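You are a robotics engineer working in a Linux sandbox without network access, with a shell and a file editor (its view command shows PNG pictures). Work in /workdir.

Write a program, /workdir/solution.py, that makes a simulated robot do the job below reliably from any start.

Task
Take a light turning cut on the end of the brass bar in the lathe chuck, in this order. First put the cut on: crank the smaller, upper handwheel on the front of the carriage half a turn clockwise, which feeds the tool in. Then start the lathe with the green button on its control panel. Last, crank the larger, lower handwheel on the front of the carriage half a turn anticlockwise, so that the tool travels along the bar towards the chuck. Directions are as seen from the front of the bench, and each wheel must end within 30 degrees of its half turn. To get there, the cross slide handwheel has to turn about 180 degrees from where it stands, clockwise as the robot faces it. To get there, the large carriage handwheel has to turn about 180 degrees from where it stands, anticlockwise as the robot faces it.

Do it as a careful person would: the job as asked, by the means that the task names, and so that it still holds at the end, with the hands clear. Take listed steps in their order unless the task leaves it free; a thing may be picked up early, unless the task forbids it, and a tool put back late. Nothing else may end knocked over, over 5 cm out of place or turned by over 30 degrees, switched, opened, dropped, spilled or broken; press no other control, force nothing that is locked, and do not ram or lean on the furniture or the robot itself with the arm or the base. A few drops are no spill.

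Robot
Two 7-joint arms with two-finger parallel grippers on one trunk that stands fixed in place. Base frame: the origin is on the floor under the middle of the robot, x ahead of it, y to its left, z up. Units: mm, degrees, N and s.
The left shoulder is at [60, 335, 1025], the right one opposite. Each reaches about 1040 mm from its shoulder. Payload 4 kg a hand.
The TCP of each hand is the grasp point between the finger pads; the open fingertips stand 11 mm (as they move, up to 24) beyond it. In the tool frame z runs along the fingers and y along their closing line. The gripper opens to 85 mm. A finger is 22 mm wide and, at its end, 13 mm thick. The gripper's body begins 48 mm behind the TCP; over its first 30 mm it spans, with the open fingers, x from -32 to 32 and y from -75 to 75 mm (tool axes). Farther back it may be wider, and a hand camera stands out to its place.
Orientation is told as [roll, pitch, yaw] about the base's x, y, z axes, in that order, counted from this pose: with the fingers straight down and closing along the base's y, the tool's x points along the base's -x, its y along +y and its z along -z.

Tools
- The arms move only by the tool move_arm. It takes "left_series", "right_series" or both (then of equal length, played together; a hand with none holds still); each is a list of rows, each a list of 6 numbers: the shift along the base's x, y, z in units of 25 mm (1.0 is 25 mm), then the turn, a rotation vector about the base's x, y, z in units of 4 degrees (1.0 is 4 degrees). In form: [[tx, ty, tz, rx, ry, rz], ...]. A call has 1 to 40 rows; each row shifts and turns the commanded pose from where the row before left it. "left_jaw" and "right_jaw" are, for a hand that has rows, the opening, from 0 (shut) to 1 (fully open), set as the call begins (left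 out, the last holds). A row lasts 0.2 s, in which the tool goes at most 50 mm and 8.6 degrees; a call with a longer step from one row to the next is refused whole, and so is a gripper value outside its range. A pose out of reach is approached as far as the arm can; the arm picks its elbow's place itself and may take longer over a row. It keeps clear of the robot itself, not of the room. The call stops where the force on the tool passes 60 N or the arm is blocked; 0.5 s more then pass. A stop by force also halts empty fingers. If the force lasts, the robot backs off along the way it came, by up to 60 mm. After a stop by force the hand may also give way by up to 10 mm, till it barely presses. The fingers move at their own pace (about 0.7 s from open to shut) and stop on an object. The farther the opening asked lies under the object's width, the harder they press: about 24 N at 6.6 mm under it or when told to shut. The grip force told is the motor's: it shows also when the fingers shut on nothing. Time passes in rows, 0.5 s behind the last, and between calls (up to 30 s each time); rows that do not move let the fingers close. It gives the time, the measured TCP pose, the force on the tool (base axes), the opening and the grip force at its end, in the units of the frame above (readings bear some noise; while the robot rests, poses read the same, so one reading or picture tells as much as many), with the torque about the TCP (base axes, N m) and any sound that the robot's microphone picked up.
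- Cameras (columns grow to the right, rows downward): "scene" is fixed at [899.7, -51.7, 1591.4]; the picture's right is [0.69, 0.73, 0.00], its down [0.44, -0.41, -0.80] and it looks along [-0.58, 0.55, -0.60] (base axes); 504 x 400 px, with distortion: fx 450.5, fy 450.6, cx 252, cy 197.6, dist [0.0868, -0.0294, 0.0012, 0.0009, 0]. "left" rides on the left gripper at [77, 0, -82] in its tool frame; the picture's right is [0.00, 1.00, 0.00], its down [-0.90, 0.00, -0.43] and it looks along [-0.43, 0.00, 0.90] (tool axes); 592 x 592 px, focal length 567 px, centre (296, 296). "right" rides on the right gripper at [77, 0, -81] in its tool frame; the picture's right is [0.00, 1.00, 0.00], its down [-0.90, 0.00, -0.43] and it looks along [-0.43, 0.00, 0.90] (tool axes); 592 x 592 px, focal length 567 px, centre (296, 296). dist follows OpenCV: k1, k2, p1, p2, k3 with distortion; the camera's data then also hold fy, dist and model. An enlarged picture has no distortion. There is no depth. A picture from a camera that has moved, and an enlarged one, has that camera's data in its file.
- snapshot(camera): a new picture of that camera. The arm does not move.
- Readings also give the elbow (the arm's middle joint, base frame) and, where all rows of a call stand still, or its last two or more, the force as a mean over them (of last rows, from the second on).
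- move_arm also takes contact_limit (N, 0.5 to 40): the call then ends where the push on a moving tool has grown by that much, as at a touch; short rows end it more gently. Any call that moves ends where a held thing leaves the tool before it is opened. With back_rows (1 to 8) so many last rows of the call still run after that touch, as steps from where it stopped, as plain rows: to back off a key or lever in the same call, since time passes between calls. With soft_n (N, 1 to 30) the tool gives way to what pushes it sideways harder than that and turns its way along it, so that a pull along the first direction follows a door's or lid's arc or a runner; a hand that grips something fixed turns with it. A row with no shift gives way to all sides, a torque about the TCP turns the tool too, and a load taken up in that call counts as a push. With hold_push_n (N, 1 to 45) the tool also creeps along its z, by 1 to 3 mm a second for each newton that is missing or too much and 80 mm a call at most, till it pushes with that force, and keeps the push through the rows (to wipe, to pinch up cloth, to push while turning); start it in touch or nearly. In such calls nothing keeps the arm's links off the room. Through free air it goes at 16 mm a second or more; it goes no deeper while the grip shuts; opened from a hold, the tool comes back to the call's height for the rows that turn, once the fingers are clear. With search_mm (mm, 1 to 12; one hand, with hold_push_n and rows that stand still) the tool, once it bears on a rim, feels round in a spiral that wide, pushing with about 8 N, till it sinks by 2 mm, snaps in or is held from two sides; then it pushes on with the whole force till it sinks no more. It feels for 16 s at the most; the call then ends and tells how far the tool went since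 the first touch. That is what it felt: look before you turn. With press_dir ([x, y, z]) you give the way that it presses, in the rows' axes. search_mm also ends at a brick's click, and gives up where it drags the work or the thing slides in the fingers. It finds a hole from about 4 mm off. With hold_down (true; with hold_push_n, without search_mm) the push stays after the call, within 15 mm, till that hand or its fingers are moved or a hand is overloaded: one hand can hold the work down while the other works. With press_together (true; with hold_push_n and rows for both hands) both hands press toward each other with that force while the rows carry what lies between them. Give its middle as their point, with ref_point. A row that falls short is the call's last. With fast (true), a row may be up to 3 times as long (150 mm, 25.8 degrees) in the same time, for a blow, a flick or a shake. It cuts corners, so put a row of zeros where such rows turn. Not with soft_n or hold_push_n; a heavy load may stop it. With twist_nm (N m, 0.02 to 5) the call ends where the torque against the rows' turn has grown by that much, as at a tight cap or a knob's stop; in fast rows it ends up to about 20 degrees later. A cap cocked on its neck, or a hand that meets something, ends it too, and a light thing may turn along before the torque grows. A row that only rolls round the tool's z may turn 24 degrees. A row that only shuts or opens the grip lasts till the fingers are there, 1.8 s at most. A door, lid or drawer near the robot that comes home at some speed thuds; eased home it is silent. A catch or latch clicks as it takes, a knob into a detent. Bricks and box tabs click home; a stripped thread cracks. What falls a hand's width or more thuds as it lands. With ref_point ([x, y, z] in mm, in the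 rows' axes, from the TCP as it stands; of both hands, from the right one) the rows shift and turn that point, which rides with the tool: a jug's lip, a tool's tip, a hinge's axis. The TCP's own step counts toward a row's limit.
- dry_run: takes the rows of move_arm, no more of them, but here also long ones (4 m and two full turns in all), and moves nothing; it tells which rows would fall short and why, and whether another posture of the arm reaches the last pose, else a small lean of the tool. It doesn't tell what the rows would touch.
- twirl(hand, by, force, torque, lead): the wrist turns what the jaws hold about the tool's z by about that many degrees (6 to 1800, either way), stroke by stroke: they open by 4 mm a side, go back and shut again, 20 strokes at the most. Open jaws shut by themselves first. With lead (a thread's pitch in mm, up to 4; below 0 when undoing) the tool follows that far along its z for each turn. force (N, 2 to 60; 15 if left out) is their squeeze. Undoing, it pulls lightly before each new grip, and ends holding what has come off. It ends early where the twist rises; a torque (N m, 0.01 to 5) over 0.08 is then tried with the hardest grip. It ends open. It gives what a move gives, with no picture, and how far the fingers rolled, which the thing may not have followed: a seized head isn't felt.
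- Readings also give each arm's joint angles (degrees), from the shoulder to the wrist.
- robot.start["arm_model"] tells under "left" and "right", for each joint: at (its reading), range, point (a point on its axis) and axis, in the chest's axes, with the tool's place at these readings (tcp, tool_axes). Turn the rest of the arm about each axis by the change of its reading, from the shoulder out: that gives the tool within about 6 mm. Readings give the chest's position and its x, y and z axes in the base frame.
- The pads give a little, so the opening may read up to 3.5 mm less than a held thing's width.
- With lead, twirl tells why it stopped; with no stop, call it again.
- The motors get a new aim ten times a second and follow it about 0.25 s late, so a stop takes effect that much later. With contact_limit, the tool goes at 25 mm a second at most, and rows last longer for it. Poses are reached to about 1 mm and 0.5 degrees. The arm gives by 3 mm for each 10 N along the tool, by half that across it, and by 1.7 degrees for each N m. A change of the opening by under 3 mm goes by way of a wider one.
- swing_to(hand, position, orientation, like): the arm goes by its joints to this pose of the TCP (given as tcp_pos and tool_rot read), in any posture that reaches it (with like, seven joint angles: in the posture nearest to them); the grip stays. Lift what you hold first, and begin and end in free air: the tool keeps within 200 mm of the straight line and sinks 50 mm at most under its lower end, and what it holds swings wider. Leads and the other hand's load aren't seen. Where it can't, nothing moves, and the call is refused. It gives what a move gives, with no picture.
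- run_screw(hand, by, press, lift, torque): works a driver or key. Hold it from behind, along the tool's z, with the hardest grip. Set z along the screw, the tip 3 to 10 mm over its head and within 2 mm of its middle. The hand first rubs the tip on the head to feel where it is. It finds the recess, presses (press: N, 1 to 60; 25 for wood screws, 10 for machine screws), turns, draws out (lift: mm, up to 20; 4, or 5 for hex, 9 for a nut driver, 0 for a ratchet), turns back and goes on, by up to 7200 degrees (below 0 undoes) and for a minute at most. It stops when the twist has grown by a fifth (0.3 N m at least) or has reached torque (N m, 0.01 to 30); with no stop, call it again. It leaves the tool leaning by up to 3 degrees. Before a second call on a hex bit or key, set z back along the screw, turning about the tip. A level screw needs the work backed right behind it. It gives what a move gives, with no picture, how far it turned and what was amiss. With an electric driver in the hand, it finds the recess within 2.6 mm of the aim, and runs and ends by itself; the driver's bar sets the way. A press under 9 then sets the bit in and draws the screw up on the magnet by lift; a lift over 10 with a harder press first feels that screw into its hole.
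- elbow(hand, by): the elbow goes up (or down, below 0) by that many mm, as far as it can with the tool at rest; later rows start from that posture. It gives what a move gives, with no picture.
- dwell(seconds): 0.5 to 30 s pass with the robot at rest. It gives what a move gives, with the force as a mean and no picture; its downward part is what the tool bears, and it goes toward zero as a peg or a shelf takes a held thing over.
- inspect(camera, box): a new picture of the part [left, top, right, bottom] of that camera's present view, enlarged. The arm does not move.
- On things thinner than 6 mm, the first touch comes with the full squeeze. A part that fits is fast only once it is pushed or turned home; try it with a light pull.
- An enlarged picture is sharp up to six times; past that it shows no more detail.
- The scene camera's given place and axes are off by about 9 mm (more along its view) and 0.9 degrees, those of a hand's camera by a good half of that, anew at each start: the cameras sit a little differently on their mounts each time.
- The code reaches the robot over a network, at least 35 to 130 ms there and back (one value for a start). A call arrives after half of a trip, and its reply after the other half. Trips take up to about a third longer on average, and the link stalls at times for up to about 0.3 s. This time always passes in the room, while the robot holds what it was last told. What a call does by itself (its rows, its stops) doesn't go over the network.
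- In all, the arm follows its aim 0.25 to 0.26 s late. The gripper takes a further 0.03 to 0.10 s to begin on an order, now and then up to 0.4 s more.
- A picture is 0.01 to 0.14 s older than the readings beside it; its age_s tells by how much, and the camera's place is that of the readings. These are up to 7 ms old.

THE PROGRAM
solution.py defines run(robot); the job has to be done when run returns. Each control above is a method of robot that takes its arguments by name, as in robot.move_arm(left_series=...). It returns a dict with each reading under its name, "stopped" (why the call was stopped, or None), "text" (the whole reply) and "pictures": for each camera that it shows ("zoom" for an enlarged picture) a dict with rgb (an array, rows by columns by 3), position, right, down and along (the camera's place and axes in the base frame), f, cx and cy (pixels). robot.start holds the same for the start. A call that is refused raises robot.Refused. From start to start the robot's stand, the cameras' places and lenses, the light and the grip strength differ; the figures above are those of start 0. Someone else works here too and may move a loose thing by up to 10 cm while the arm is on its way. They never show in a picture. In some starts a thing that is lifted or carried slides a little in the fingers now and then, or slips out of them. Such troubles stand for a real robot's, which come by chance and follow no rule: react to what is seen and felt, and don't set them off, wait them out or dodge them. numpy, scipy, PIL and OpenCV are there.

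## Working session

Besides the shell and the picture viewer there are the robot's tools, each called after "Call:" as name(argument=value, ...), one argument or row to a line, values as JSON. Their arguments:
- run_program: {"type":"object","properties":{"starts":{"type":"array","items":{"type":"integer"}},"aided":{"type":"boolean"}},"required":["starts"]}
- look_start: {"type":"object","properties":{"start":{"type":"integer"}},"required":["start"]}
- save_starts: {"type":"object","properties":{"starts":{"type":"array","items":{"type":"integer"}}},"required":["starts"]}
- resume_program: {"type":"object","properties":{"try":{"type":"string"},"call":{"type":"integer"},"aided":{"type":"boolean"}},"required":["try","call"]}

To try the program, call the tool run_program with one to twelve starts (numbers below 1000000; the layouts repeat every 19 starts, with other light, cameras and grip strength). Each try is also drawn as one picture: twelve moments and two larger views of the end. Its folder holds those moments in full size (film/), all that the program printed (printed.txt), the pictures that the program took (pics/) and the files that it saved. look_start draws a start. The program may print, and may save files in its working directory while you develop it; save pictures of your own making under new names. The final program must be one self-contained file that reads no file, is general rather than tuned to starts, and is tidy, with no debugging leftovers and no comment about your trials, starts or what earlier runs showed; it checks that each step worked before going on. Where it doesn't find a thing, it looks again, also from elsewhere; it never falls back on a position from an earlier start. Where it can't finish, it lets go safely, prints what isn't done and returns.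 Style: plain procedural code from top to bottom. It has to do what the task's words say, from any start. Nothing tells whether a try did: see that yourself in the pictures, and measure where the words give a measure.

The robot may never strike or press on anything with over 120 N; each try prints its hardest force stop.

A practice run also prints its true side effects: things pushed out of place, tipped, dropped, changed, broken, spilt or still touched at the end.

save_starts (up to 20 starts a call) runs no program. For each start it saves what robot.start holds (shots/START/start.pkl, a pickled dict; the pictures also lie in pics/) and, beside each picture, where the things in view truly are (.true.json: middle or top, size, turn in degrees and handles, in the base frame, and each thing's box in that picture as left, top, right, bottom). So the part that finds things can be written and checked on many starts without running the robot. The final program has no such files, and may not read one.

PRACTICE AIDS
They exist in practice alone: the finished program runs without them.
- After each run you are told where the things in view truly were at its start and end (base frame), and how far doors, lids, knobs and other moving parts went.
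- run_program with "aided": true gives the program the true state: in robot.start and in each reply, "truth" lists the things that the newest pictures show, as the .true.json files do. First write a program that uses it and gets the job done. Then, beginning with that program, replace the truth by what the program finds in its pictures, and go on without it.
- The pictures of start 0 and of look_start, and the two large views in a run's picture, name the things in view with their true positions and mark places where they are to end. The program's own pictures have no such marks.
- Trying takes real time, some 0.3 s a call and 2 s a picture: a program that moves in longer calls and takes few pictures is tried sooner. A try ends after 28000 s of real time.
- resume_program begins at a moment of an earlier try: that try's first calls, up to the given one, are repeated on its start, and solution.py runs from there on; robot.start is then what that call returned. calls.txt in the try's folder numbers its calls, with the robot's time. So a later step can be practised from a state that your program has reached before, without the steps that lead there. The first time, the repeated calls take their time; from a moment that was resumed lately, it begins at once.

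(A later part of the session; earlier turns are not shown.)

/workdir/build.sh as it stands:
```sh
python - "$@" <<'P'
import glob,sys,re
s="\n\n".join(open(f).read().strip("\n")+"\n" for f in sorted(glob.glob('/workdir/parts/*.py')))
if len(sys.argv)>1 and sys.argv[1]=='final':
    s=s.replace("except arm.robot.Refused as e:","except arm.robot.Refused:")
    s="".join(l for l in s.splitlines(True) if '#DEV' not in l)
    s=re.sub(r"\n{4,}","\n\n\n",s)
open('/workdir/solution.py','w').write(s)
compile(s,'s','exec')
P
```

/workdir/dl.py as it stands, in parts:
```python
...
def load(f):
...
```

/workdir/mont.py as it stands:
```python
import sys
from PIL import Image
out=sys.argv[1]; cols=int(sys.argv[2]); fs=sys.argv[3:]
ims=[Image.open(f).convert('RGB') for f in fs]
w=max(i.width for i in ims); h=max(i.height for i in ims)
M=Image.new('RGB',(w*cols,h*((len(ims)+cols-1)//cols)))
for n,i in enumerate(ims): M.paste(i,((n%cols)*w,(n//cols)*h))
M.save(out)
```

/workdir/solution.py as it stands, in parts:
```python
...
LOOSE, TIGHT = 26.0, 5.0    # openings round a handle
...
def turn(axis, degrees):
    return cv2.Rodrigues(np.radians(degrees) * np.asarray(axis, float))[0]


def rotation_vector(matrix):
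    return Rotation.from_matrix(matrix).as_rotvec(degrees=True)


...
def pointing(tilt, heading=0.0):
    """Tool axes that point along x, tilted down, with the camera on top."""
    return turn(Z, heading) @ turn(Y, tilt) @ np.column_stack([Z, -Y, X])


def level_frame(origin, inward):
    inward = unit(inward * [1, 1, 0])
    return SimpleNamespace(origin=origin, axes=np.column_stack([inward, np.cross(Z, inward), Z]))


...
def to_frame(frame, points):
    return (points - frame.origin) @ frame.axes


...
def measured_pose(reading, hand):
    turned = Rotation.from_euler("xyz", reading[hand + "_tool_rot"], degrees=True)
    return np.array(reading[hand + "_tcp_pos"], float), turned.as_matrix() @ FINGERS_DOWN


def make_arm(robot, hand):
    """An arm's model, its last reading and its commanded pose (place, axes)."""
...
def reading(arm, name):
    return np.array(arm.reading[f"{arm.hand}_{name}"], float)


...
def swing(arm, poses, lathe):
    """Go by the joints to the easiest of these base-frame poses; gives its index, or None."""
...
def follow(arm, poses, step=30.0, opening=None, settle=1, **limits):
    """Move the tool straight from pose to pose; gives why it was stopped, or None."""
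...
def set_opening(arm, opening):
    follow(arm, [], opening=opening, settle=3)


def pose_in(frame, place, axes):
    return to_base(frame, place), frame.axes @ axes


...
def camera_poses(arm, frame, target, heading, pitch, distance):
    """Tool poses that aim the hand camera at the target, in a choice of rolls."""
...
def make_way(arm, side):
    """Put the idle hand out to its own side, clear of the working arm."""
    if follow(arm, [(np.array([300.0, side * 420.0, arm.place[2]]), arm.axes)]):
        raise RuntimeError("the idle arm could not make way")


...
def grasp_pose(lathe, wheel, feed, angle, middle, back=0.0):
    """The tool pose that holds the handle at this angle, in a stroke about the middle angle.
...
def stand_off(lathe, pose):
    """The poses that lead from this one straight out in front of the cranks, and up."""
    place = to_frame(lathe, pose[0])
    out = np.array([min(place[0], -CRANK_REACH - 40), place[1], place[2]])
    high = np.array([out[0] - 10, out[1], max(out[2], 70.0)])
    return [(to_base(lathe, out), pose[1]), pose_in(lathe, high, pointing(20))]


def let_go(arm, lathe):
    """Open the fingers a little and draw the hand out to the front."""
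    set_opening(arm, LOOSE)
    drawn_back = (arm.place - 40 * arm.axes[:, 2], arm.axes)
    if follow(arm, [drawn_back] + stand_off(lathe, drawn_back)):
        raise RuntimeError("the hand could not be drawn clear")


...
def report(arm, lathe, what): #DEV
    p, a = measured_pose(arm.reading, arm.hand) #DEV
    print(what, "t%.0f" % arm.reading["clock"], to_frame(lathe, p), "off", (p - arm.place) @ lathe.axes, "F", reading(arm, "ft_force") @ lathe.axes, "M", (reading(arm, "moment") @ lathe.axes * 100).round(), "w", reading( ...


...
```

```bash
cd /workdir && grep -v REFUSED runs/010_start1/printed.txt | cut -c1-260; grep -c REFUSED runs/010_start1/printed.txt; ls runs/010_start1/pics
```

```text
swing 11 1 [ -1.  17.  -0. 129.  28. -48.  23.] [ -3.  17.  -1. 129.  29. -48.  23.] 0.55
swing 15 0 [-27.  52. -19. 117.  42. -77.   3.] [-28.  53. -19. 117.  43. -77.   3.] 0.23
swing 19 1 [  0.  23.   0. 108.  48. -25.  -3.] [ -4.  23.  -3. 108.  50. -25.  -3.] 0.2
swing 24 3 [26. 26. -0. 92. 64. 27. 43.] [24. 26. -1. 92. 64. 26. 44.] 0.24
swing 28 3 [  4.  27.   0. 101.  64. -12.  69.] [  4.  27.  -0. 101.  66. -12.  69.] 0.19
panel [ 2.1  2.6 -1.4  0.3 -0.   0.1] 1324 1136 1.2 proud 7.7
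swing 34 3 [ 23.  29. -28.  85.  57.  32.  64.] [ 23.  29. -27.  85.  57.  31.  64.] 0.23
swing 39 2 [ 10.  36.   0.  94.  80. -43.  24.] [  8.  36.  -2.  94.  80. -42.  25.] 0.29
[0.66, 0.62]
swing 46 2 [ 11.  40.  -0.  89.  80. -42.  23.] [  9.  40.  -2.  89.  81. -41.  24.] 0.08
swing 51 2 [  4.  39. -47.  86.  84.  25.   5.] [  6.  38. -44.  85.  83.  23.   6.] 0.37
swing 55 2 [ 55.  50.  -0.  73.  91.  51. -37.] [ 54.  49.   0.  74.  91.  50. -37.] 0.31
[0.64, 0.61]
wheel [ -36.1 -350.4   66.2] 29.9 tip [-39.4 -24.2   0.2] angle 0.5 scores 0.62 0.63
wheel [  -9.1 -337.3  -10.5] 35.9 tip [-37.6  -0.1  30.3] angle 89.8 scores 0.42 0.67
swing 68 0 [  50.   52.    0.   70.   93.   46. -116.] [  50.   51.    1.   72.   93.   45. -117.] 0.43
at t73 [ -79.6 -373.7   70.2] off [ 0.  -0.3  0.1] F [ 0.  -0.1 -0.1] M [-1.  1.  2.] w 26.0 0.0 [  46   55    2   70  110   39 -150]
shut t75 [ -79.3 -373.    69.8] off [ 0.3  0.4 -0.3] F [-1.6  2.9 -1.4] M [-0.  2. -7.] w 12.3 24.7 [  46   55    2   70  109   39 -150]
end -44 t78 [ -79.6 -369.7   54. ] off [ 0. -1.  1.] F [ 1.1 -2.4  0.5] M [  4.   5. -13.] w 12.3 24.6 [ 50  62   4  58  92  50 -96]
at t81 [ -79.6 -367.3   56.3] off [-0.4 -0.3  0.7] F [ 0.1  0.1 -0.2] M [-2.  2. -1.] w 26.2 0.1 [  45   55    1   66   94   37 -123]
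shut t82 [ -79.6 -367.4   56.1] off [-0.4 -0.4  0.5] F [-0.1  0.1 -0.6] M [-1.  3.  9.] w 12.5 24.8 [  45   55    1   66   94   37 -123]
end -89 t85 [ -79.7 -358.4   47.8] off [-0.5 -7.2 -0.6] F [ 4.3 -7.4 -0.2] M [ 10.  -7. -10.] w 12.5 24.8 [  46   58    0   61   88   44 -101]
at t89 [ -78.8 -350.3   48.2] off [ 0.4 -0.3 -0.2] F [-0.2  0.6  0.8] M [-2.  2.  1.] w 26.4 0.0 [  44   54    2   69   96   36 -125]
shut t90 [ -79.6 -353.2   47.6] off [-0.4 -3.2 -0.8] F [ 2.1 -3.6  0.5] M [7. 1. 9.] w 12.8 24.4 [  44   54    2   69   96   35 -125]
end -134 t93 [ -80.  -340.2   48.8] off [-0.8 -6.2 -6.5] F [ 6.2 -7.3 -3.9] M [13.  3. -6.] w 12.8 24.6 [  46   56    2   65   89   42 -103]
at t97 [ -79.6 -332.4   52.6] off [-0.  -0.1 -0.1] F [-0.6 -0.1 -0.9] M [-1.  2. -1.] w 26.0 0.1 [  39   54   -5   78  122   43 -158]
shut t98 [ -79.9 -334.7   54.4] off [-0.3 -2.4  1.7] F [ 1.5 -2.   2. ] M [1. 4. 8.] w 12.6 24.3 [  39   54   -5   78  122   43 -158]
end -179 t101 [ -79.8 -330.6   67.8] off [-0.2 -3.3 -1.9] F [ 0.4 -4.2 -1.7] M [  4.   9. -19.] w 12.6 23.9 [  46   57    0   66   98   49 -100]
swing 113 5 [  63.   43.   42.   71.   -2.   31. -156.] [  63.   42.   42.   73.   -2.   31. -155.] 0.95
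swing 117 7 [  70.   61.   34.   52.   47.   58. -133.] [  70.   59.   35.   54.   47.   57. -133.] 0.56
swing 121 1 [ 66.  65.  17.  63.  88.  63. -88.] [ 67.  64.  18.  65.  88.  62. -89.] 0.35
[0.57, 0.55]
wheel [ -35.9 -350.6   66.1] 29.9 tip [-39.1  22.8  -7.1] angle -162.8 scores 0.57 0.63
wheel [  -2.1 -337.4  -14.4] 40.0 tip [-44.5   0.   34.3] angle 90.0 scores 0.55 0.64
The upper wheel has turned 163 degrees.
swing 132 0 [  47.   49.    0.   79.  101.   44. -125.] [  47.   48.    1.   80.  101.   44. -125.] 0.43
at t136 [ -79.8 -327.    61.4] off [-0.6  0.4 -0.5] F [-0.1  0.1  0. ] M [-1. -1.  7.] w 25.8 0.2 [  42   55   -2   76  117   46 -144]
shut t137 [ -79.9 -327.1   61.5] off [-0.7  0.3 -0.4] F [ 0.1 -0.4 -0.5] M [-5. -6. -8.] w 12.3 24.4 [  42   55   -2   76  117   46 -144]
end -179 t140 [ -79.8 -326.6   68.4] off [-0.6  0.5 -0.3] F [-2.6  3.9  1.2] M [-4.  9.  3.] w 12.3 24.4 [  45   56    0   72  108   48 -120]
swing 150 5 [  63.   43.   42.   71.   -2.   31. -156.] [  63.   42.   43.   73.   -3.   31. -155.] 0.96
swing 155 7 [  70.   61.   34.   52.   47.   58. -133.] [  70.   59.   35.   54.   48.   57. -134.] 0.56
swing 159 1 [ 66.  65.  17.  63.  88.  63. -88.] [ 67.  64.  18.  65.  89.  62. -90.] 0.35
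[0.6, 0.55]
wheel [ -35.8 -350.6   66.2] 29.9 tip [-39.6  24.1  -0.3] angle -179.2 scores 0.58 0.62
wheel [  -2.2 -337.3  -14.2] 40.0 tip [-44.2   0.1  34.3] angle 90.2 scores 0.55 0.63
The upper wheel has turned 180 degrees.
swing 177 3 [140. -39. 107.  88.  58.  30.  98.] [136. -41. 103.  89.  61.  31.  98.] 1.26
swing 186 4 [-14.  45. -43.  85.  72.  35. 118.] [-13.  45. -40.  84.  70.  33. 120.] 0.86
before t187 [-34.9   1.1  12.6] off [-1.1  1.1  1.3] F [0.6 0.4 0. ] M [-1.  3. -1.] w 0.1 24.1 [-12  52 -42  70  66  38 130]
pressed t191 [-18.9   0.2  10.8] off [0. 0. 0.] F [-3.2  1.3 -0.6] M [-1.  3. -2.] w 0.1 22.3 [-11  55 -44  65  65  42 134]
clock: 191.0
left_tcp_pos: [847.6, 248.2, 942.2]
left_tool_rot: [0.1, -39.2, 0.0]
left_ft_force: [-3.2, 1.3, -0.6]
left_moment: [-0.01, 0.03, -0.02]
left_gripper_width: 0.1
left_gripper_force: 22.3
left_joint angles: [-11.3, 55.0, -44.4, 65.1, 65.3, 41.7, 133.6]
left_elbow: [394.4, 404.7, 1269.7]
right_tcp_pos: [300.7, -421.4, 1182.8]
right_tool_rot: [0.0, -0.1, -0.1]
right_ft_force: [-0.8, -0.5, -0.3]
right_moment: [-0.02, -0.01, 0.0]
right_gripper_width: 85.1
right_gripper_force: 0.1
right_joint angles: [59.3, -20.0, 52.6, 89.4, 16.1, 102.5, 175.2]
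right_elbow: [-4.7, -450.8, 1420.8]
left joints allow a turn about the tool's z of: [40.0, -360.0]
chest position: [-0.2, 0.1, 1024.9]
chest axes: [[1.0, 0.0, 0.0001], [0.0, 1.0, 0.0], [-0.0001, 0.0, 1.0]]
heard: click
stopped in row 17 (left hand): the force on the tool changed by as much as was asked; the commanded pose now lies on the row's line, as far along as the tool got
clock: 192.4
left_tcp_pos: [779.4, 247.4, 943.5]
left_tool_rot: [0.0, -40.1, 0.0]
left_ft_force: [-0.1, 0.9, -0.1]
left_moment: [-0.01, 0.03, 0.03]
left_gripper_width: 0.1
left_gripper_force: 24.1
left_joint angles: [-13.3, 45.5, -40.1, 83.4, 70.4, 33.6, 119.5]
left_elbow: [347.3, 405.8, 1320.4]
right_tcp_pos: [300.9, -421.4, 1182.8]
right_tool_rot: [0.0, -0.1, -0.1]
right_ft_force: [-0.8, 0.9, -0.6]
right_moment: [-0.01, -0.01, 0.0]
right_gripper_width: 85.1
right_gripper_force: 0.0
right_joint angles: [59.3, -19.9, 52.6, 89.4, 16.1, 102.5, 175.2]
right_elbow: [-4.7, -450.8, 1420.8]
left joints allow a turn about the tool's z of: [60.0, -360.0]
chest position: [-0.1, 0.1, 1024.9]
chest axes: [[1.0, 0.0, 0.0], [0.0, 1.0, 0.0], [0.0, 0.0, 1.0]]
swing 195 3 [-34.  31. -56.  88.  32.  22. 117.] [-34.  33. -56.  86.  33.  22. 118.] 0.4
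swing 204 0 [-113.  -55. -143.   77. -104.  -23.   59.] [-114.  -55. -140.   78. -104.  -20.   59.] 1.31
at t209 [ -51.7 -336.7   16.8] off [-0.8  0.6 -1.1] F [-0.2  0.2  0.4] M [ 2. -2.  3.] w 26.0 0.1 [-113  -84 -115   66  -88  -19   23]
shut t211 [ -51.7 -336.6   16.9] off [-0.8  0.7 -1. ] F [ 0.1  0.4 -0.2] M [  4.   5. -11.] w 12.5 24.4 [-113  -84 -115   66  -88  -19   23]
end 135 t214 [ -51.8 -316.3   12.1] off [-1.  -5.5  4.3] F [ 0.8 -4.7  4. ] M [-14.  -6.  -8.] w 12.5 24.1 [-113  -84 -114   70  -74  -20  -11]
at t217 [ -52.4 -311.9    9.6] off [-1.7 -0.6 -0.6] F [ 0.6  0.3 -0.2] M [-2.  1.  1.] w 26.4 0.0 [-114  -79 -118   69  -90  -16   42]
shut t219 [ -52.5 -313.2    8.3] off [-1.7 -1.9 -1.9] F [ 0.  -2.1  0.1] M [ 1. -3.  8.] w 13.0 24.4 [-114  -79 -118   69  -90  -16   41]
end 180 t222 [ -52.6 -301.8  -11.5] off [-1.8 -3.7  2.5] F [-0.1 -5.3  0.5] M [ -5.  -8. -19.] w 13.0 24.1 [-119  -75 -131   75  -53  -27  -27]
at t226 [ -52.9 -299.7  -11.1] off [-2.4 -0.  -0.5] F [ 0.1 -0.2  0.4] M [ 2.  3. -1.] w 25.7 0.1 [-111  -93  -86   66  -67   19   -7]
shut t228 [ -52.6 -297.9  -10.8] off [-2.1  1.8 -0.2] F [-0.3  2.2 -0.3] M [ 5. -4. -5.] w 12.4 24.6 [-111  -93  -87   66  -68   18   -6]
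end 225 t230 [ -52.7 -302.5  -33.8] off [-2.2  2.9  1. ] F [-7.5  6.9  1.5] M [-17.  -6.  13.] w 12.4 24.8 [-126  -68 -145   76  -46  -25  -20]
at t235 [ -50.5 -306.8  -32.1] off [-0.4  0.3  0.1] F [ 0.3 -0.3  0.1] M [-5.  1. -2.] w 26.0 0.0 [-114  -86  -98   65  -66   18  -10]
shut t236 [ -50.  -300.9  -32.9] off [ 0.1  6.2 -0.7] F [-1.3  6.1  0.6] M [-8. -4.  0.] w 12.6 24.9 [-114  -86  -98   65  -66   17   -9]
end 270 t239 [ -49.7 -308.6  -42.5] off [ 0.3 19.2 -0.4] F [-11.4  20.4   4.9] M [ 31.  44. -10.] w 12.6 24.9 [-118  -75 -121   69  -76    0    5]
swing 251 7 [-103.  -60. -126.  104.  -31.  -36.  -65.] [-105.  -60. -125.  104.  -27.  -36.  -68.] 0.82
swing 255 1 [-103.  -51. -118.   99.   19.  -20.  -25.] [-106.  -50. -118.   98.   23.  -22.  -27.] 0.65
swing 259 2 [-101.  -60. -126.   73.   39.   23.  -15.] [-103.  -59. -125.   73.   37.   21.  -12.] 0.7
[0.67, 0.62]
wheel [ -36.3 -342.7   66.3] 29.9 tip [-39.5  24.1  -0.5] angle -178.9 scores 0.63 0.59
wheel [  -1.6 -329.3  -14.6] 40.0 tip [-44.7  20.7 -26.9] angle -127.5 scores 0.55 0.77
The lower wheel has turned 142 degrees.
swing 273 0 [-107.  -59. -125.   82.   66.   11. -120.] [-108.  -60. -122.   82.   58.    7. -112.] 1.01
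at t278 [ -50.1 -308.3  -35.5] off [-0.1  0.9 -0.5] F [ 0.5 -0.4  0. ] M [-0.  1. -1.] w 26.0 0.0 [-122  -71 -133   65   58   12 -108]
shut t279 [ -50.2 -309.1  -35.3] off [-0.3  0.1 -0.3] F [ 1.2 -1.   0. ] M [-3.  2. 13.] w 12.0 24.7 [-122  -71 -133   65   58   12 -108]
end -90 t282 [ -49.9 -318.2  -42.1] off [ 0.1  9.  -0.1] F [-5.3  8.6  1.8] M [-11.  -3.  11.] w 12.0 24.3 [-119  -74 -125   67   52    4 -118]
swing 298 6 [-108.  -47. -138.   87. -105.  -20.  -18.] [-110.  -47. -137.   87. -104.  -17.  -17.] 1.17
swing 304 0 [ -98.  -58. -125.   86. -101.  -20.   45.] [ -99.  -58. -123.   86. -100.  -18.   44.] 0.79
swing 311 3 [-112.  -58. -128.   48.   -4.   50.   71.] [-114.  -58. -126.   48.   -7.   49.   75.] 0.93
[0.61, 0.6]
wheel [ -35.9 -341.4   66.2] 30.0 tip [-39.6  24.   -0.3] angle -179.2 scores 0.60 0.65
wheel [  -1.4 -328.1  -14.8] 40.1 tip [-44.7   9.2 -32.7] angle -105.8 scores 0.56 0.76
The lower wheel has turned 164 degrees.
swing 324 0 [-114.  -54. -142.   81.  -98.  -22.   53.] [-114.  -55. -136.   81.  -97.  -16.   50.] 1.05
at t329 [ -50.8 -319.6  -40.9] off [-1.1 -0.6 -0.1] F [-0.5  0.1  0.7] M [-0.  1.  2.] w 26.0 0.1 [-126  -68 -144   65 -100  -17   55]
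shut t330 [ -51.  -319.   -40.2] off [-1.3 -0.   0.6] F [-1.1 -0.4 -0.2] M [ 3. -1. 15.] w 12.8 25.1 [-126  -68 -144   65 -100  -17   55]
end -90 t333 [ -50.8 -322.3  -41.1] off [-1.1  5.   1. ] F [-5.9  6.1  0.6] M [-8.  1. 16.] w 12.6 25.1 [-126  -68 -144   65 -102  -17   54]
swing 345 6 [-108.  -47. -138.   87. -105.  -20.  -18.] [-109.  -48. -135.   87. -107.  -16.  -16.] 0.88
swing 350 0 [ -98.  -58. -125.   86. -101.  -20.   45.] [-100.  -58. -123.   86.  -99.  -17.   43.] 0.78
swing 357 3 [-112.  -58. -128.   48.   -4.   50.   71.] [-114.  -57. -127.   48.   -6.   49.   74.] 0.93
[0.61, 0.61]
wheel [ -36.2 -341.    66.3] 29.9 tip [-39.6  23.9  -0.3] angle -179.2 scores 0.59 0.62
wheel [  -1.7 -327.8  -14.4] 40.0 tip [-44.7   5.2 -33.7] angle -98.7 scores 0.56 0.75
The lower wheel has turned 171 degrees.
93
000_left.json
000_left.png
000_right.json
000_right.png
000_scene.json
000_scene.png
005_left.json
005_left.png
008_left.json
008_left.png
012_left.json
012_left.png
016_left.json
016_left.png
019_left.json
019_left.png
023_left.json
023_left.png
027_left.json
027_left.png
031_left.json
031_left.png
035_left.json
035_left.png
038_left.json
038_left.png
069_left.json
069_left.png
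072_left.json
072_left.png
076_left.json
076_left.png
090_left.json
090_left.png
093_left.json
093_left.png
097_left.json
097_left.png
101_left.json
101_left.png
109_left.json
109_left.png
154_left.json
154_left.png
159_left.json
159_left.png
162_left.json
162_left.png
198_left.json
198_left.png
212_left.json
212_left.png
221_left.json
221_left.png
253_left.json
253_left.png
266_left.json
266_left.png
275_left.json
275_left.png
```

View /workdir/runs/010_start1/film.png

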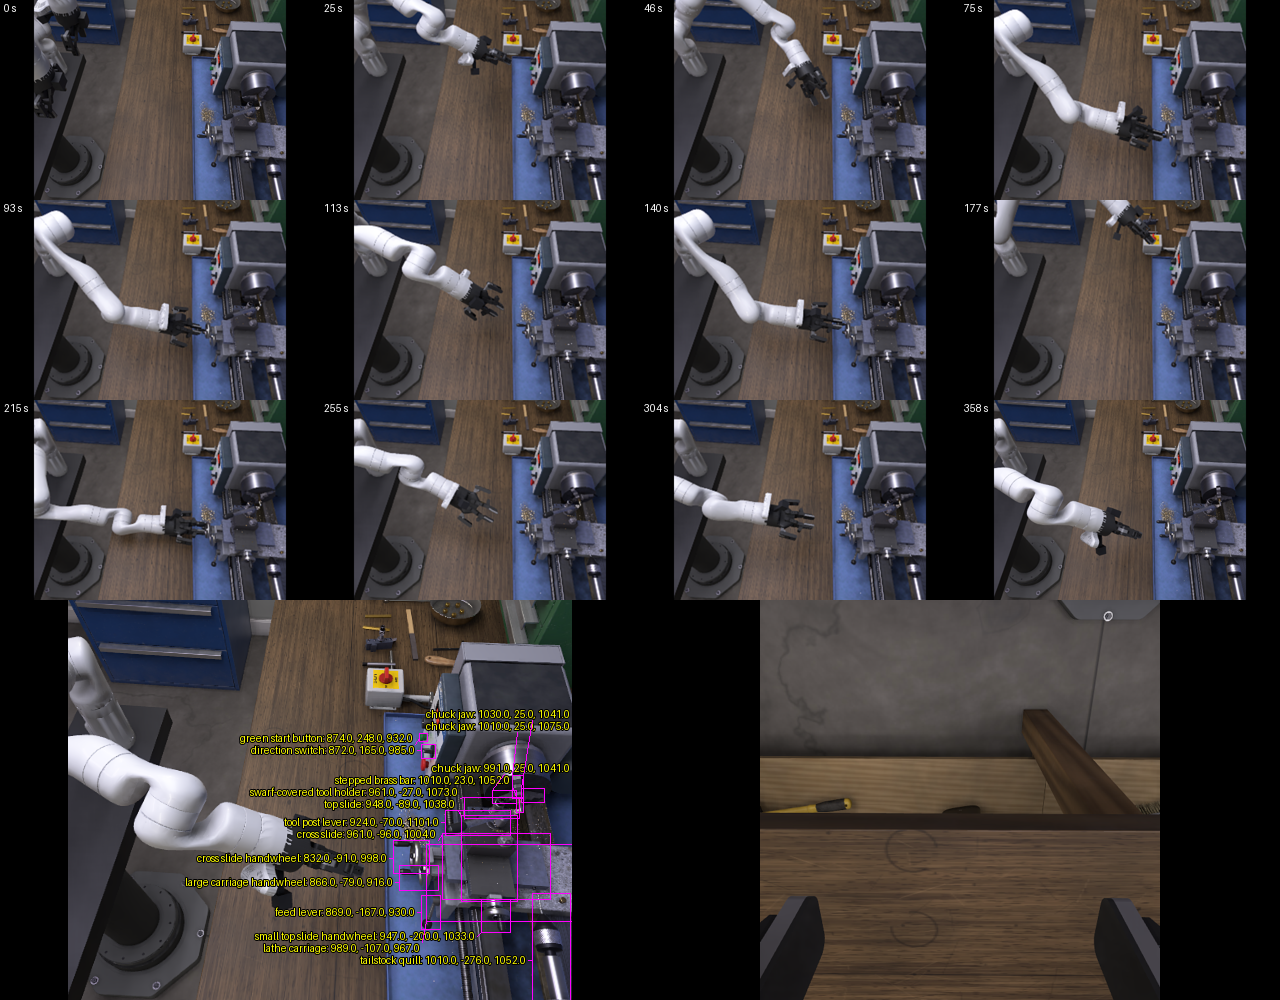

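```bash
cd /workdir && python mont.py /tmp/m.png 3 runs/010_start1/pics/101_left.png runs/010_start1/pics/109_left.png runs/010_start1/pics/035_left.png && grep -n -E "^swing|REFUSED" runs/010_start1/printed.txt | awk '{print $1,$2}' | sed 's/^[0-9]*://' | uniq -c | tr '\n' ';'; python - <<'E'
import pickle
s=pickle.load(open('/workdir/shots/1/start.pkl','rb'))
print(s.keys()); print(s['arm_model']['left']['range'])
E
```

```text
      1 swing 11;      1 swing 15;      1 swing 19;      1 swing 24;      1 swing 28;      1 swing 34;      1 swing 39;      1 swing 46;      1 swing 51;      1 swing 55;      1 swing 68;      1 swing 113;      1 swing 117;      1 swing 121;      1 swing 132;      1 swing 150;      1 swing 155;      1 swing 159;      1 swing 177;      1 swing 186;      1 swing 195;      1 swing 204;     18 REFUSED it;      1 swing 251;      1 REFUSED it;      1 swing 255;      1 swing 259;      1 swing 273;     23 REFUSED it;      1 swing 298;     10 REFUSED it;      1 swing 304;      6 REFUSED it;      1 swing 311;      1 swing 324;     19 REFUSED it;      1 swing 345;     10 REFUSED it;      1 swing 350;      6 REFUSED it;      1 swing 357;dict_keys(['stopped', 'text', 'clock', 'left_tcp_pos', 'left_tool_rot', 'left_ft_force', 'left_moment', 'left_gripper_width', 'left_gripper_force', 'left_joint angles', 'left_elbow', 'right_tcp_pos', 'right_tool_rot', 'right_ft_force', 'right_moment', 'right_gripper_width', 'right_gripper_force', 'right_joint angles', 'right_elbow', 'chest position', 'chest axes', 'pictures', 'arm_model'])
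[[-175.0, 175.0], [-126.0, 126.0], [-175.0, 175.0], [2.0, 145.0], [-175.0, 175.0], [-117.0, 117.0], [-175.0, 175.0]]
```

View /tmp/m.png

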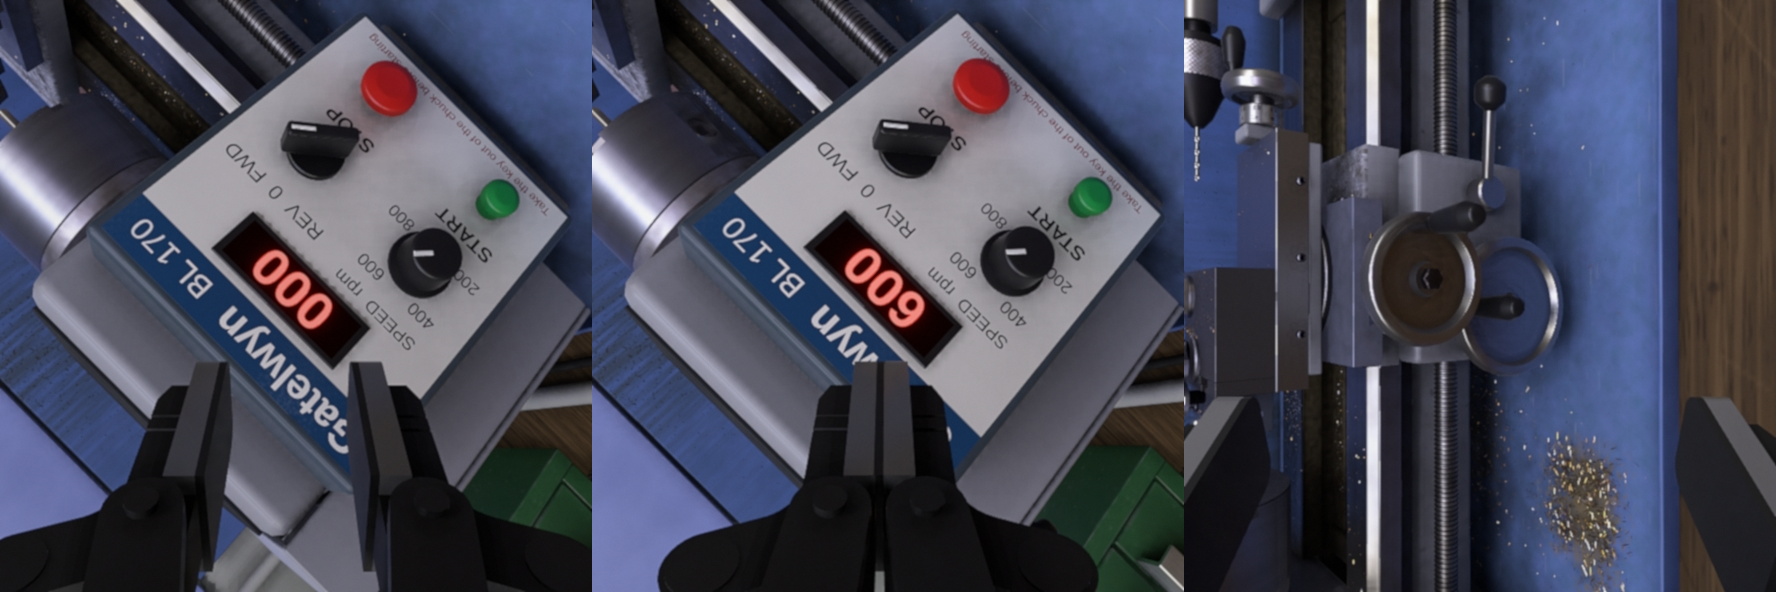

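```bash
cd /workdir && cat shots/*/pics/*.true.json | grep -o '"name": "[^"]*"' | sort | uniq -c; cat > ex5.py <<'E'
def truth_angle(robot,name):
    r=robot.snapshot(camera='scene')
    return [t['now'] for t in r['truth'] if t['name']==name][0]
def est(arm,lathe,wheel,feed,angle,middle):
    p,a=measured_pose(arm.reading,arm.hand)
    tr=np.arange(angle-40,angle+40,0.5)
    d=[np.linalg.norm((lambda q:q[0]+11*q[1][:,2])(grasp_pose(lathe,wheel,feed,t,middle))-p-11*a[:,2]) for t in tr]
    return tr[np.argmin(d)]
def run(robot):
    np.set_printoptions(precision=1,suppress=True,linewidth=200)
    T={t['name']:t for t in robot.start['truth']}
    g=T['green start button']
    lathe=level_frame(np.array(g['handles'][0]),np.array(g['axis']))
    arm,idle=make_arm(robot,'left'),make_arm(robot,'right')
    make_way(idle,-1)
    c=np.array([-3.4,-337,-14]); wheel=SimpleNamespace(centre=c,tip=c+[-44.5,0,34.2],angle=90.0); feed=20
    name='large carriage handwheel'
    ready = grasp_pose(lathe, wheel, feed, 90, 112, back=40)
    out, high = stand_off(lathe, ready)
    swing(arm, camera_poses(arm, lathe, np.array([-25,-345,30.]), 0,25,340), lathe)
    swing(arm,[high],lathe); follow(arm,[out,ready],opening=LOOSE)
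    at=90.
    for k in range(6):
        end=min(at+45,280); mid=(at+end)/2-5
        follow(arm,[grasp_pose(lathe,wheel,feed,at,mid)],step=4,opening=LOOSE,contact_limit=8)
        set_opening(arm,TIGHT); report(arm,lathe,'shut %.0f true %.1f'%(at,180-truth_angle(robot,name)))
        for a,b in zip(np.linspace(at,end,4),np.linspace(at,end,4)[1:]):
            follow(arm,[grasp_pose(lathe,wheel,feed,t,mid) for t in np.linspace(a,b,5)[1:]],contact_limit=25)
            e=est(arm,lathe,wheel,feed,b,mid)
            report(arm,lathe,'  cmd %.0f est %.1f true %.1f'%(b,e,180-truth_angle(robot,name)))
            print('     rot off',rotation_vector(lathe.axes.T@measured_pose(arm.reading,'left')[1]@arm.axes.T@lathe.axes))
        at=e
        follow(arm,[grasp_pose(lathe,wheel,feed,at,mid)])
        set_opening(arm,LOOSE)
        if at>266: break
    let_go(arm,lathe)
E
sh build.sh; cat ex5.py >> solution.py
```

```text
     42 "name": "chuck jaw"
    177 "name": "cross slide handwheel"
     21 "name": "cross slide"
     24 "name": "direction switch"
     21 "name": "feed lever"
    177 "name": "green start button"
    177 "name": "large carriage handwheel"
     18 "name": "lathe chuck"
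     24 "name": "red stop button"
      9 "name": "small top slide handwheel"
     24 "name": "speed dial"
    174 "name": "stepped brass bar"
     24 "name": "swarf-covered tool holder"
     30 "name": "tool post lever"
     24 "name": "top slide"
```

Call:
run_program(
  starts=[1],
  aided=true,
)

```text
start 1: the program ran to its end; ended at 84 s after 72 calls; force stops 0; side effects: none; picture: runs/011_start1/film.png
truly, at the start (base frame, mm): cross slide handwheel middle [832.0, -104.0, 998.0], turned to 0.0 degrees (shut 0.0, open 360.0); green start button middle [874.0, 248.0, 932.0], slid to -0.0 (shut 0.0, open 5.0); large carriage handwheel middle [866.0, -89.0, 920.0], turned to 90.0 degrees (shut 0.0, open 360.0); stepped brass bar middle [1010.0, 23.0, 1052.0], turned 0.0 degrees
truly, at the end (base frame, mm): cross slide handwheel middle [832.0, -94.0, 998.0], turned to 0.2 degrees (shut 0.0, open 360.0); green start button middle [874.0, 248.0, 932.0], slid to -0.0 (shut 0.0, open 5.0); large carriage handwheel middle [866.0, -79.0, 916.0], turned to -91.6 degrees (shut 0.0, open 360.0); stepped brass bar middle [1010.0, 23.0, 1052.0], turned 0.0 degrees; feed lever middle [869.0, -166.0, 930.0], turned to 0.1 degrees (shut 0.0, open 50.0); tool post lever middle [923.0, -70.0, 1101.0], turned to 0.0 degrees (shut 0.0, open 90.0); top slide middle [947.0, -88.0, 1038.0], slid to -0.0 (shut -8.0, open 30.0); cross slide middle [960.0, -96.0, 1004.0], slid to 0.0 (shut -20.0, open 12.0); swarf-covered tool holder middle [960.0, -27.0, 1073.0], turned -90.0 degrees; small top slide handwheel middle [946.0, -199.0, 1033.0], turned to 0.0 degrees (shut 0.0, open 360.0); lathe carriage middle [989.0, -106.0, 967.0], slid to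 -5.1 (shut -24.0, open 130.0); chuck jaw middle [988.0, 25.0, 1046.0], slid to 0.0 (shut -1.0, open 9.0); direction switch middle [872.0, 165.0, 985.0], turned to 45.0 degrees (shut -45.0, open 45.0); red stop button middle [873.0, 168.0, 932.0], slid to -0.0 (shut 0.0, open 5.0); chuck jaw middle [1015.0, 25.0, 1074.0], slid to -0.0 (shut -1.0, open 9.0); chuck jaw middle [1026.0, 25.0, 1036.0], slid to 0.0 (shut -1.0, open 9.0)
truly, parts that move: cross slide handwheel turns from 0 (shut) to 360 (open) degrees: 0 at the start, 0 to 0.2 on the way, 0.2 at the end; green start button slides from 0 (shut) to 5 (open) mm: -0 at the start, -0 to -0 on the way, -0 at the end; large carriage handwheel turns from 0 (shut) to 360 (open) degrees: 90 at the start, -91.6 to 90.4 on the way, -91.6 at the end; tool post lever turns from 0 (shut) to 90 (open) degrees: 0 at the start, 0 to 0 on the way, 0 at the end; feed lever turns from 0 (shut) to 50 (open) degrees: 0 at the start, 0 to 0.1 on the way, 0.1 at the end; top slide slides from -8 (shut) to 30 (open) mm: -0 at the start, -0 to -0 on the way, -0 at the end; cross slide slides from -20 (shut) to 12 (open) mm: 0 at the start, 0 to 0 on the way, 0 at the end; small top slide handwheel turns from 0 (shut) to 360 (open) degrees: 0 at the start, 0 to 0 on the way, 0 at the end
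  -0.1 -0.2]
  cmd 191 est 190.0 true 188.8 t45 [ -53.2 -298.   -17.9] off [-1.  -0.6  0.6] F [-3.8  0.7  3.1] M [-5. -3.  2.] w 12.9 24.5 [ 42  64   5  76 -52 -47  15]
     rot off [-0.1 -0.3 -0.1]
  cmd 206 est 205.0 true 203.8 t47 [ -53.4 -299.   -26.6] off [-1.2 -0.2  0.6] F [-4.8  3.3  2.1] M [-5. -1.  2.] w 12.2 24.6 [ 38  64   0  78 -44 -50  -3]
     rot off [-0.1 -0.1 -0.1]
shut 205 true 203.5 t53 [ -52.4 -300.4  -24.5] off [-0.6  0.  -1.3] F [-1.5  3.6  0.8] M [-5.  0. -5.] w 12.6 24.4 [ 47  64  12  67 -82 -38  62]
  cmd 220 est 217.5 true 214.1 t54 [ -52.4 -302.1  -30. ] off [-0.6  1.6  0.7] F [0.  3.1 1.2] M [-2. -3. -9.] w 12.6 24.4 [ 46  63  12  71 -73 -36  44]
     rot off [ 0.2 -0.3  0.4]
  cmd 235 est 229.5 true 226.2 t56 [ -52.4 -305.6  -35.7] off [-0.6  3.1  1. ] F [-3.9  5.8  2.4] M [-10.  -3.  15.] w 12.6 24.1 [ 43  62   9  73 -62 -35  26]
     rot off [-0.1 -0.2  0.2]
  cmd 250 est 239.5 true 236.5 t58 [ -52.6 -309.3  -39.4] off [-0.8  5.9  1.6] F [-4.6  9.2  2.2] M [ 30.  38. -18.] w 12.6 24.2 [ 40  62   5  75 -53 -36  10]
     rot off [0.7 0.4 0.1]
shut 240 true 237.7 t63 [ -51.4 -310.9  -37.2] off [ 0.2  0.7 -0.4] F [-1.3  2.9 -0.5] M [-3. -2.  4.] w 12.6 24.6 [ 46  64  13  66 -84 -33  57]
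  cmd 253 est 245.5 true 243.8 t65 [ -51.4 -313.8  -39.4] off [0.2 4.2 0.7] F [-2.8  6.4  0.8] M [-12.  -4.  11.] w 12.6 24.6 [ 46  64  13  67 -83 -32  52]
     rot off [-0.1 -0.2  0.8]
  cmd 266 est 255.5 true 253.9 t67 [ -51.3 -318.7  -41.8] off [ 0.3  6.2 -0.3] F [-1.4  7.5 -0.6] M [-8.  0. 15.] w 12.6 24.3 [ 46  64  13  68 -80 -31  46]
     rot off [ 0.3 -0.2  0.6]
  cmd 280 est 265.5 true 265.1 t68 [ -51.2 -324.1  -43.4] off [ 0.4  7.8 -2.3] F [-5.7 12.8 -0.1] M [ 4. 27. -7.] w 12.6 24.2 [ 46  64  12  67 -80 -30  43]
     rot off [0.5 0.5 0.8]
shut 266 true 266.8 t74 [ -52.1 -325.3  -41.8] off [-0.6 -0.7 -0.5] F [-1.1  3.1 -0.5] M [ -4.   0. -14.] w 12.8 24.6 [ 46  64  12  66 -84 -32  53]
  cmd 270 est 266.8 true 266.9 t75 [ -52.  -325.4  -41.8] off [-0.5  1.8 -0.4] F [ 1.9  2.6 -0.1] M [-13.  -3.  11.] w 12.8 23.9 [ 46  64  12  65 -84 -32  53]
     rot off [ 0.1 -0.1  0.2]
  cmd 275 est 268.2 true 268.1 t77 [ -51.9 -326.1  -41.9] off [-0.4  3.7 -0.6] F [-4.5  7.   0.4] M [-6.  0.  8.] w 12.8 24.4 [ 46  64  12  65 -85 -32  54]
     rot off [ 0.2 -0.1  0.7]
  cmd 280 est 271.5 true 271.1 t78 [ -52.2 -327.9  -42.3] off [-0.7  4.4 -1.4] F [-2.7  6.2  0.5] M [-14.   1.   8.] w 12.8 24.6 [ 46  65  12  64 -85 -32  54]
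     rot off [-0.1 -0.1  0.8]
```

```bash
cd /workdir && grep -v "rot off" runs/011_start1/printed.txt | cut -c1-200 | head -16
```

```text
swing 8 3 [41. 27.  0. 84. 32. 24. 81.] [39. 26. -1. 85. 32. 24. 82.] 0.32
swing 14 0 [ 48.  50.   0.  77. -81. -45.  58.] [ 48.  49.   1.  78. -80. -44.  56.] 0.43
shut 90 true 89.6 t20 [ -52.7 -337.2   17.7] off [-0.3 -0.2 -0.2] F [0.2 0.8 2.2] M [ 0.  3. 13.] w 12.6 24.4 [ 48  69  10  67 -58 -54  35]
  cmd 105 est 98.0 true 98.3 t22 [ -52.8 -331.8   17.5] off [-0.4 -4.5  0.7] F [ 6.1 -5.3  1.9] M [-12.  -3.  -6.] w 12.6 24.8 [ 47  68  10  69 -56 -54  29]
  cmd 120 est 113.5 true 114.4 t23 [ -52.9 -321.7   15.8] off [-0.5 -3.5  2.5] F [ 3.7 -5.4  3.6] M [-14.  -2. -11.] w 12.6 23.9 [ 46  68   9  71 -54 -56  22]
  cmd 135 est 125.5 true 127.1 t25 [ -53.  -314.9   11.6] off [-0.6 -4.6  3.7] F [ 3.2 -4.5  5. ] M [-13. -10.  -8.] w 12.6 24.6 [ 46  68   8  72 -53 -56  17]
shut 126 true 125.3 t31 [ -52.4 -315.4   12.4] off [-0.  -0.  -0.8] F [-1.7  1.9  0. ] M [ 5.  3. -5.] w 12.3 24.6 [ 48  66  12  70 -61 -50  44]
  cmd 140 est 136.5 true 136.1 t32 [ -52.3 -310.1    8.5] off [ 0.1 -2.3  1.4] F [-0.9  0.3  3.6] M [-3. -9. -3.] w 12.3 24.7 [ 46  66  10  72 -56 -51  30]
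  cmd 156 est 149.0 true 148.7 t34 [ -52.5 -305.     2.4] off [-0.1 -2.9  2.9] F [ 3.6 -2.5  2.9] M [-13.  -9.  -4.] w 12.3 24.9 [ 44  66   7  74 -52 -53  15]
  cmd 170 est 161.0 true 161.1 t36 [ -52.5 -301.3   -4.1] off [-0.1 -2.8  4.9] F [ 4.2 -3.   4.9] M [-16.  -5. -10.] w 12.3 24.2 [ 42  66   4  75 -48 -55   2]
shut 161 true 159.6 t42 [ -53.4 -301.8   -1.1] off [-1.2 -0.4 -0.2] F [0.4 1.7 0.1] M [1. 2. 1.] w 12.9 25.0 [ 47  64  12  71 -68 -45  54]
  cmd 176 est 175.0 true 173.8 t44 [ -53.3 -298.7   -8.9] off [-1.1 -0.5  0.6] F [-3.1  0.9  0.9] M [-2.  3. -2.] w 12.9 24.1 [ 45  64   9  74 -60 -45  34]
  cmd 191 est 190.0 true 188.8 t45 [ -53.2 -298.   -17.9] off [-1.  -0.6  0.6] F [-3.8  0.7  3.1] M [-5. -3.  2.] w 12.9 24.5 [ 42  64   5  76 -52 -47  15]
  cmd 206 est 205.0 true 203.8 t47 [ -53.4 -299.   -26.6] off [-1.2 -0.2  0.6] F [-4.8  3.3  2.1] M [-5. -1.  2.] w 12.2 24.6 [ 38  64   0  78 -44 -50  -3]
shut 205 true 203.5 t53 [ -52.4 -300.4  -24.5] off [-0.6  0.  -1.3] F [-1.5  3.6  0.8] M [-5.  0. -5.] w 12.6 24.4 [ 47  64  12  67 -82 -38  62]
  cmd 220 est 217.5 true 214.1 t54 [ -52.4 -302.1  -30. ] off [-0.6  1.6  0.7] F [0.  3.1 1.2] M [-2. -3. -9.] w 12.6 24.4 [ 46  63  12  71 -73 -36  44]
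```

```bash
cd /workdir && cat > ex6.py <<'E'
def run(robot):
    np.set_printoptions(precision=1,suppress=True,linewidth=200)
    T={t['name']:t for t in robot.start['truth']}
    g=T['green start button']
    lathe=level_frame(np.array(g['handles'][0]),np.array(g['axis']))
    arm,idle=make_arm(robot,'left'),make_arm(robot,'right')
    make_way(idle,-1)
    swing(arm, camera_poses(arm, lathe, np.array([-25,-345,30.]), 0,25,340), lathe)
    swing(arm,[pose_in(lathe,np.array([-130,-270,70.]),pointing(20))],lathe)
    follow(arm,[pose_in(lathe,np.array([-110,-270,0.]),pointing(20))],opening=12)
    for tilt,roll,depth,op in [(16,0,11,12),(22,0,11,12),(22,10,11,12),(22,20,11,12),(22,0,11,26),(26,0,11,12),(26,0,15,12),(26,10,15,12),(26,0,15,26),(30,0,15,12)]:
        ax=turn(-X,roll)@pointing(tilt)
        P=lambda z:pose_in(lathe,np.array([-41.4,-270,z])-depth*ax[:,2],ax)
        follow(arm,[P(-30)],opening=op,settle=3)
        s=follow(arm,[P(-62)],step=0.8,contact_limit=3)
        p,a=measured_pose(arm.reading,'left')
        F=reading(arm,'ft_force')@lathe.axes;M=reading(arm,'moment')@lathe.axes
        print(tilt,roll,depth,op,'grip z at contact %.1f'%to_frame(lathe,p+depth*a[:,2])[2],bool(s),'F',F,'M',M*100,'arm',1000*np.cross(F,M)/(F@F))
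        follow(arm,[P(-30)])
    follow(arm,[pose_in(lathe,np.array([-130,-270,30.]),pointing(20))])
E
sh build.sh; cat ex6.py >> solution.py
```

```text
(no output)
```

Call:
run_program(
  starts=[1],
  aided=true,
)

```text
start 1: the program ran to its end; ended at 106 s after 35 calls; force stops 0; side effects: none; picture: runs/012_start1/film.png
truly, at the start (base frame, mm): cross slide handwheel middle [832.0, -104.0, 998.0], turned to 0.0 degrees (shut 0.0, open 360.0); green start button middle [874.0, 248.0, 932.0], slid to -0.0 (shut 0.0, open 5.0); large carriage handwheel middle [866.0, -89.0, 920.0], turned to 90.0 degrees (shut 0.0, open 360.0); stepped brass bar middle [1010.0, 23.0, 1052.0], turned 0.0 degrees
truly, at the end (base frame, mm): cross slide handwheel middle [832.0, -104.0, 998.0], turned to 0.0 degrees (shut 0.0, open 360.0); green start button middle [874.0, 248.0, 932.0], slid to -0.0 (shut 0.0, open 5.0); large carriage handwheel middle [866.0, -89.0, 920.0], turned to 90.0 degrees (shut 0.0, open 360.0); stepped brass bar middle [1010.0, 23.0, 1052.0], turned 0.0 degrees; feed lever middle [869.0, -176.0, 930.0], turned to 0.0 degrees (shut 0.0, open 50.0); direction switch middle [872.0, 165.0, 985.0], turned to 45.0 degrees (shut -45.0, open 45.0); red stop button middle [873.0, 168.0, 932.0], slid to -0.0 (shut 0.0, open 5.0); swarf-covered tool holder middle [960.0, -37.0, 1073.0], turned -90.0 degrees; top slide middle [947.0, -98.0, 1038.0], slid to -0.0 (shut -8.0, open 30.0); tool post lever middle [923.0, -80.0, 1101.0], turned to 0.0 degrees (shut 0.0, open 90.0); cross slide middle [960.0, -106.0, 1004.0], slid to 0.0 (shut -20.0, open 12.0); chuck jaw middle [988.0, 25.0, 1046.0], slid to 0.0 (shut -1.0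, open 9.0); lathe carriage middle [989.0, -116.0, 967.0], slid to 5.0 (shut -24.0, open 130.0); small top slide handwheel middle [946.0, -210.0, 1033.0], turned to 0.0 degrees (shut 0.0, open 360.0); speed dial middle [873.0, 242.0, 987.0], turned to 40.0 degrees (shut -120.0, open 120.0); lathe chuck middle [1009.0, 62.0, 1052.0], turned to -0.0 degrees (shut 0.0, open 360.0)
truly, parts that move: cross slide handwheel turns from 0 (shut) to 360 (open) degrees: 0 at the start, 0 to 0 on the way, 0 at the end; green start button slides from 0 (shut) to 5 (open) mm: -0 at the start, -0 to -0 on the way, -0 at the end; large carriage handwheel turns from 0 (shut) to 360 (open) degrees: 90 at the start, 90 to 90 on the way, 90 at the end; tool post lever turns from 0 (shut) to 90 (open) degrees: 0 at the start, 0 to 0 on the way, 0 at the end; feed lever turns from 0 (shut) to 50 (open) degrees: 0 at the start, 0 to 0 on the way, 0 at the end; top slide slides from -8 (shut) to 30 (open) mm: -0 at the start, -0 to -0 on the way, -0 at the end; cross slide slides from -20 (shut) to 12 (open) mm: 0 at the start, 0 to 0 on the way, 0 at the end; small top slide handwheel turns from 0 (shut) to 360 (open) degrees: 0 at the start, 0 to 0 on the way, 0 at the end
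swing 8 3 [41. 27.  0. 84. 32. 24. 81.] [39. 26. -1. 85. 32. 24. 81.] 0.32
swing 14 0 [ 43.  45.   0.  88. -71. -43.  47.] [ 44.  45.   2.  89. -70. -41.  46.] 0.39
16 0 11 12 grip z at contact -45.1 True F [0.2 0.3 0.7] M [ 4.  1. -3.] arm [-25.8  54.8 -16.1]
22 0 11 12 grip z at contact -48.6 True F [ 0.1  1.  -0.1] M [-1.  2.  0.] arm [ 2.   1.  11.8]
22 10 11 12 grip z at contact -46.3 True F [-0.3 -0.7  0.1] M [-1. -1.  1.] arm [-10.2   3.4  -6.8]
22 20 11 12 grip z at contact -44.1 True F [ 0.1 -0.3  0.8] M [2. 2. 4.] arm [-37.8  16.2  10.8]
22 0 11 26 grip z at contact -48.9 True F [0.3 0.5 1. ] M [-1.  2. -3.] arm [-26.1  -0.7   8.2]
26 0 11 12 grip z at contact -50.9 True F [ 0.7 -1.   1. ] M [1. 0. 3.] arm [-12.   -4.4   4. ]
26 0 15 12 grip z at contact -54.2 True F [-1.5  0.9  0.6] M [-2.  3.  3.] arm [ 2.6  9.6 -7.9]
26 10 15 12 grip z at contact -51.3 True F [-1.  -0.3 -0.2] M [-1.  3.  1.] arm [  2.7  10.6 -29.2]
26 0 15 26 grip z at contact -56.1 True F [-0.7 -0.8  0.6] M [-2. -1.  0.] arm [ 4.  -8.1 -6. ]
30 0 15 12 grip z at contact -55.8 True F [-0.1  0.1  0.4] M [3. 1. 5.] arm [  5.6  94.4 -22.2]
```

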